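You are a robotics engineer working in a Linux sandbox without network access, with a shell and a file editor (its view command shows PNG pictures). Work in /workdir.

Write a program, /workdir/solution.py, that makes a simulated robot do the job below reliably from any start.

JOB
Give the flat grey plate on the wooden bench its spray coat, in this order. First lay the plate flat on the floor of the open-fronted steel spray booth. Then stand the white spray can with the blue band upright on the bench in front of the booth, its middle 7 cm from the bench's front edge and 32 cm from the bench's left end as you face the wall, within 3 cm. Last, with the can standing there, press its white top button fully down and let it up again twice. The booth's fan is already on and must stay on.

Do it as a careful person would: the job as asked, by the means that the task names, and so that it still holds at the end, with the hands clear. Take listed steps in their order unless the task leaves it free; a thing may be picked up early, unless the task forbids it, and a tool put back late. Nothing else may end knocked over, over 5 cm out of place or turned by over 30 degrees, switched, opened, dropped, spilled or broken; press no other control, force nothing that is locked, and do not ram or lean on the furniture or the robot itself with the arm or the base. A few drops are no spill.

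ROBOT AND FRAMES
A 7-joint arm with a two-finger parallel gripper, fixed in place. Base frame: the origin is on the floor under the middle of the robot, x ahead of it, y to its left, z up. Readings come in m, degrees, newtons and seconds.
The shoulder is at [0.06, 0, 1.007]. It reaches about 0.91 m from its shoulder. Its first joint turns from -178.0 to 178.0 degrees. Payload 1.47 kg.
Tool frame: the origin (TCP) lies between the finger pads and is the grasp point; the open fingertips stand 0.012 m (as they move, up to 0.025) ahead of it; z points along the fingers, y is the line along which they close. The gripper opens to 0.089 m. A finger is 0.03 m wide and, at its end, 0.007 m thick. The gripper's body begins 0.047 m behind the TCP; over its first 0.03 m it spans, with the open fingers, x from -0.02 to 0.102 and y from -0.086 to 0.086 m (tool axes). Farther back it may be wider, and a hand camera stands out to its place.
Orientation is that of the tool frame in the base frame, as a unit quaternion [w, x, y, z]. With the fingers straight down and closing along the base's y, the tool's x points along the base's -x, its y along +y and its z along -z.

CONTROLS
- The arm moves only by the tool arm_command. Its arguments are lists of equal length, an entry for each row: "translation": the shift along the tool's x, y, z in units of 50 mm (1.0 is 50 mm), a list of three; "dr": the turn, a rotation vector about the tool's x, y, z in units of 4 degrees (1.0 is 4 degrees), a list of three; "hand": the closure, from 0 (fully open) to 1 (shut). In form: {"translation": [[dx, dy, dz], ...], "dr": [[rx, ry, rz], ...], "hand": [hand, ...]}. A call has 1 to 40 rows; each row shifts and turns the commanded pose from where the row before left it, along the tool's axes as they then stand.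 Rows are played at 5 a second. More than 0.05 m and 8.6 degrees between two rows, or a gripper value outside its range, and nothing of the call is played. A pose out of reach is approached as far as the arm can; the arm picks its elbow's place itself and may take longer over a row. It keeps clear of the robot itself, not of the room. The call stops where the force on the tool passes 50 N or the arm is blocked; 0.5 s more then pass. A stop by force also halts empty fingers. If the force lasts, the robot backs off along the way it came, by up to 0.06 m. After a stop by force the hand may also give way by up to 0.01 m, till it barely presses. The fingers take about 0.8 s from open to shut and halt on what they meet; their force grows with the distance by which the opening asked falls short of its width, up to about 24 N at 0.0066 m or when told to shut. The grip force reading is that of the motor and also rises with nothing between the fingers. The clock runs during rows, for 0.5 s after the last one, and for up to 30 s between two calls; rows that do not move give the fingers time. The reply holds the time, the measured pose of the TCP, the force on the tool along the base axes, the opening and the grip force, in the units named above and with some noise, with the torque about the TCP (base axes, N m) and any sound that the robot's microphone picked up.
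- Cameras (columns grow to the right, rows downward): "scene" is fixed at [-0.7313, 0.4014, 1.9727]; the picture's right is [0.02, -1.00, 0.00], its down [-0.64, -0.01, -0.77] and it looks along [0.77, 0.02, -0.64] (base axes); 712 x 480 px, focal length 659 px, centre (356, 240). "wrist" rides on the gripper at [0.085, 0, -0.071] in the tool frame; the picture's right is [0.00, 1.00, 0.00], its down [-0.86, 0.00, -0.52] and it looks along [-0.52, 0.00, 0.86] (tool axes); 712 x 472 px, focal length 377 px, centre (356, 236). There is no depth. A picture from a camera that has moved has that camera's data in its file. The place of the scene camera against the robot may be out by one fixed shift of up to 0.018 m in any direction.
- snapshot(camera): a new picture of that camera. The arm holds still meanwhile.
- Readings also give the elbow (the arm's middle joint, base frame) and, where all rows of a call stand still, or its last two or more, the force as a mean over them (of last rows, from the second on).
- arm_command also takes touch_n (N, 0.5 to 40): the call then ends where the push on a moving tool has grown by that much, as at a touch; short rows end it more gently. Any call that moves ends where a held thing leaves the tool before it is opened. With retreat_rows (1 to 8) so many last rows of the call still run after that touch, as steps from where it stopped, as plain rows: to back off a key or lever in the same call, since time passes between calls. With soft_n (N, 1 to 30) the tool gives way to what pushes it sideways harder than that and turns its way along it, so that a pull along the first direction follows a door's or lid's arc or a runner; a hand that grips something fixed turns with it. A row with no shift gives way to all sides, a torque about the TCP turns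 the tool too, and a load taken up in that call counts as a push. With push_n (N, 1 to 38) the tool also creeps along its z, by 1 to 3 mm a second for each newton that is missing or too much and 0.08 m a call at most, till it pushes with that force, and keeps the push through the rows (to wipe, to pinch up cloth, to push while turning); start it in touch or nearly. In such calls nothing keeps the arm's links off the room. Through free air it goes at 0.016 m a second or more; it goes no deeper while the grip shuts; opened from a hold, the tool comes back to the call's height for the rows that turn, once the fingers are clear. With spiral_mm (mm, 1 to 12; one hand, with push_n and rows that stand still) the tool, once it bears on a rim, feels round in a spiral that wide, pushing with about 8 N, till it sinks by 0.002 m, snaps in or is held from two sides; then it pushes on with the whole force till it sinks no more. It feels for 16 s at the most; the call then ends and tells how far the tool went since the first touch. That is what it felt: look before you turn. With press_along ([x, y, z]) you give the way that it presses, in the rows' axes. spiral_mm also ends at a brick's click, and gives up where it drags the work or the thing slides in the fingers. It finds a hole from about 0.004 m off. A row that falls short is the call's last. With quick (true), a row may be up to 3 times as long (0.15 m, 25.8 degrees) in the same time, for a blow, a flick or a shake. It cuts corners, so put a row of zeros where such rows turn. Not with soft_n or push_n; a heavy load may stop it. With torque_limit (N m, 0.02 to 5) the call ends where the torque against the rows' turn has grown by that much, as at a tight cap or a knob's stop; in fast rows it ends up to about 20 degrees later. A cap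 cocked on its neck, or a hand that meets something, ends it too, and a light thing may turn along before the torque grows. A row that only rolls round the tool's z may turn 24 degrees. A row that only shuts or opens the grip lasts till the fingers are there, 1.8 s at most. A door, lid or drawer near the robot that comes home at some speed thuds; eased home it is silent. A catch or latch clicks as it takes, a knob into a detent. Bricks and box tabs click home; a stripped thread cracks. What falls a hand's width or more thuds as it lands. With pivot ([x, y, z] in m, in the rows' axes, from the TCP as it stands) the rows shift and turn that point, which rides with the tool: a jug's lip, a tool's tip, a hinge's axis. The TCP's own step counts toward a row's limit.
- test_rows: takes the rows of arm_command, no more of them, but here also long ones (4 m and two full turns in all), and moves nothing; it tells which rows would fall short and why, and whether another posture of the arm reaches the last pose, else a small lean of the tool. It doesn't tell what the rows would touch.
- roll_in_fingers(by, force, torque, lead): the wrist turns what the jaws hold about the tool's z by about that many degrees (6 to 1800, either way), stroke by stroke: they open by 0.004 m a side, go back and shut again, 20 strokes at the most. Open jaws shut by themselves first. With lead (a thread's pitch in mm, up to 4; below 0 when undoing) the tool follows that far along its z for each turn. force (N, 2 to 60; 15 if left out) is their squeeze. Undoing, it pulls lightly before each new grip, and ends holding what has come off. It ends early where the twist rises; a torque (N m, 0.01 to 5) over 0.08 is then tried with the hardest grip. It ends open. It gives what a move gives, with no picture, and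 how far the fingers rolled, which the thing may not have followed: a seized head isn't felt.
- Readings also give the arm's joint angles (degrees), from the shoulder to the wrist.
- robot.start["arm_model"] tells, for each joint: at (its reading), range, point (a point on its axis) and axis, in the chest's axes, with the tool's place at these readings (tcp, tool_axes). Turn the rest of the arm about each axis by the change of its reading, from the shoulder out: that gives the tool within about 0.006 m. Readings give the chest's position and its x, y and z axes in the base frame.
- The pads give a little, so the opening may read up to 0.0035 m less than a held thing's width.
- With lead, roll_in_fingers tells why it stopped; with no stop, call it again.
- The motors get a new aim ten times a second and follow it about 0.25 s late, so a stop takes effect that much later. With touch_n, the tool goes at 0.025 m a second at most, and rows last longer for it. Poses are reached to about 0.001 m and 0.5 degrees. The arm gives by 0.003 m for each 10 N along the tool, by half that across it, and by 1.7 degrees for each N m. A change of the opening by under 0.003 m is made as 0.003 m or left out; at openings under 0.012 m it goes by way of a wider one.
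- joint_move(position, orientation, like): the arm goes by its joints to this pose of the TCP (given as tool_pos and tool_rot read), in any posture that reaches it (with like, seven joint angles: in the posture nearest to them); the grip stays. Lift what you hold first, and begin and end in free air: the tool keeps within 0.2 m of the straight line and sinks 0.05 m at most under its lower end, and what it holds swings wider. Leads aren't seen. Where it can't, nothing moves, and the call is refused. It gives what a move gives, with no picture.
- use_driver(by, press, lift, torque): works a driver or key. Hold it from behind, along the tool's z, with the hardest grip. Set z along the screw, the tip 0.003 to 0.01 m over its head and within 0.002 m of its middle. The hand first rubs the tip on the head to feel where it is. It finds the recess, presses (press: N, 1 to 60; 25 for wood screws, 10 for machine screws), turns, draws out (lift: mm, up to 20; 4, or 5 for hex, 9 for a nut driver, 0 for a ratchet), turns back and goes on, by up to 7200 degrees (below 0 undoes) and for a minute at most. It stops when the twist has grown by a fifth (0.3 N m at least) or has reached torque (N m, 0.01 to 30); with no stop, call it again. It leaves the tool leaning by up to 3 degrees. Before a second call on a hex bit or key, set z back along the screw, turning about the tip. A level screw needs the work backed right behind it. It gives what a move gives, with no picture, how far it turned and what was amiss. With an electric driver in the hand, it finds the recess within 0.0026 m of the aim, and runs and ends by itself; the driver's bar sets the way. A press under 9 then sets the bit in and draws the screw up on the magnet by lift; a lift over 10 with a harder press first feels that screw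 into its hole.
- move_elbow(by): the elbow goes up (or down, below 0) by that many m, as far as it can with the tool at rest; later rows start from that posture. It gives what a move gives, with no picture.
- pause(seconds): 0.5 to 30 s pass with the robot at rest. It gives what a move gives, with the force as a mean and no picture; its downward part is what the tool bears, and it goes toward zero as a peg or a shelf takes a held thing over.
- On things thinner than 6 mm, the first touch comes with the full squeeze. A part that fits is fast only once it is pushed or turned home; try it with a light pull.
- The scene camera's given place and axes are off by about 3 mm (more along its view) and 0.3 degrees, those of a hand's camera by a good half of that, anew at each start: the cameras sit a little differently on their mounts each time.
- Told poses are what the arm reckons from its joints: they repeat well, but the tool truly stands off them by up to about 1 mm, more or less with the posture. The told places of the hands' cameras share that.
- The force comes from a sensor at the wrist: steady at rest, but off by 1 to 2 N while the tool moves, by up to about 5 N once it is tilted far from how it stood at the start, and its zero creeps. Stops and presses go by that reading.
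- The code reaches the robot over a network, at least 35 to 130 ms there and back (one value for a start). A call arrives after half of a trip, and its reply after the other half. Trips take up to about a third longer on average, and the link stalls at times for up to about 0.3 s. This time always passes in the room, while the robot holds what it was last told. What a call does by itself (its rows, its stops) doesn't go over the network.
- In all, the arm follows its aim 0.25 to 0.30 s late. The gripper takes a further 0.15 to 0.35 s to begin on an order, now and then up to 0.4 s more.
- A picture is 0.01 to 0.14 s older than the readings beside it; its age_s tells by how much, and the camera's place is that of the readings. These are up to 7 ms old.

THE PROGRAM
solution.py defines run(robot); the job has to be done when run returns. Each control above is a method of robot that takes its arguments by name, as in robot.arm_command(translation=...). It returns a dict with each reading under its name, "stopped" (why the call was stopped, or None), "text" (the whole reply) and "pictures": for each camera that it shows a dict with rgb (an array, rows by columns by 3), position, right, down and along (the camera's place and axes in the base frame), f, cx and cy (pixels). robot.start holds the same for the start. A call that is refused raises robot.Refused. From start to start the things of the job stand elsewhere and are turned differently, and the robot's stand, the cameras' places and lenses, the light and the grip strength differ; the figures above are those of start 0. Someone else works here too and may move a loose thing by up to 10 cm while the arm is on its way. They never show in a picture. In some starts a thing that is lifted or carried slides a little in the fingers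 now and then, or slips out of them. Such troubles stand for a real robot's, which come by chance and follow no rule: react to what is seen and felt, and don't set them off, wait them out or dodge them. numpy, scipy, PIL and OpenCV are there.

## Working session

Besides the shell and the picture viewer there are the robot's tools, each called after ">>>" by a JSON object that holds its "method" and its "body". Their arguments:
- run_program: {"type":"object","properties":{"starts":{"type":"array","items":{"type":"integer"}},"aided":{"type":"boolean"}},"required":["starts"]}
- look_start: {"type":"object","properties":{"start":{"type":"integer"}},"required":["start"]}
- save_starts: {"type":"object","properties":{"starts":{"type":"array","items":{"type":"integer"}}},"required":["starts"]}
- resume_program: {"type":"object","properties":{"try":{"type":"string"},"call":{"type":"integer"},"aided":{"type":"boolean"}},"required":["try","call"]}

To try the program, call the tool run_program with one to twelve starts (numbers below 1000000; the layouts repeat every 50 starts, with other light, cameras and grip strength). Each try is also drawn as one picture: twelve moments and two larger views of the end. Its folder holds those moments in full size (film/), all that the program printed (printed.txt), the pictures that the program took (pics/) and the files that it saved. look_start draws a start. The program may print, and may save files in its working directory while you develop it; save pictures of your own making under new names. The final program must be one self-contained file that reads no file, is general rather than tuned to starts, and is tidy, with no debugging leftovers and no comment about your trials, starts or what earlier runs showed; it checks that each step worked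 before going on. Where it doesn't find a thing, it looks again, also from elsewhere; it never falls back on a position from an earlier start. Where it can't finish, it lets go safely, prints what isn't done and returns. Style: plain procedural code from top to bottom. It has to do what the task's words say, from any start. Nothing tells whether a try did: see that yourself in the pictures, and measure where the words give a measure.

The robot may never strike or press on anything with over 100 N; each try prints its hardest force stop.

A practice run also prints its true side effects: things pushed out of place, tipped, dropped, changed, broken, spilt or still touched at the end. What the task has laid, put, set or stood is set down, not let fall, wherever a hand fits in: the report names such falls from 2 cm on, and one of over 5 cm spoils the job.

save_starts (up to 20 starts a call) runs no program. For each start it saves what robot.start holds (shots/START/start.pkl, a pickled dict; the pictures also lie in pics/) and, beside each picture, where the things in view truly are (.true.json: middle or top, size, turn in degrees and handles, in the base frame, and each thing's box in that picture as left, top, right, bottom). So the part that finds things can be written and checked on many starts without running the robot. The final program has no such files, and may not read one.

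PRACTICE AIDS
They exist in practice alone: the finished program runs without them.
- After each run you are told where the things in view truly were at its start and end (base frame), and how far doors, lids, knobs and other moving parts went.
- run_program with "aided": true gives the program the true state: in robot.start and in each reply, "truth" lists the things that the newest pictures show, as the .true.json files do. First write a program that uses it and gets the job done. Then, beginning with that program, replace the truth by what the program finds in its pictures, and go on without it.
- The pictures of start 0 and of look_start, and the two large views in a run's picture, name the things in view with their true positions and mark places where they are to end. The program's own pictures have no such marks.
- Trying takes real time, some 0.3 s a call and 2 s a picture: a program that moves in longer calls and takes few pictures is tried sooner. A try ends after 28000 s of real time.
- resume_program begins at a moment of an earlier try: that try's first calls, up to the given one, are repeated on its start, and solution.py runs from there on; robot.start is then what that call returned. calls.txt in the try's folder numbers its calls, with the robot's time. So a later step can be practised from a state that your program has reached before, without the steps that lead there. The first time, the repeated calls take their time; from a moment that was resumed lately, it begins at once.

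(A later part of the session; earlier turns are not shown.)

```bash
cd /workdir && md5sum solution.py && python3 -m py_compile solution.py && echo ok
```

```text
c69bfca9f0ea3eebf658444a5cd5d885  solution.py
ok
```

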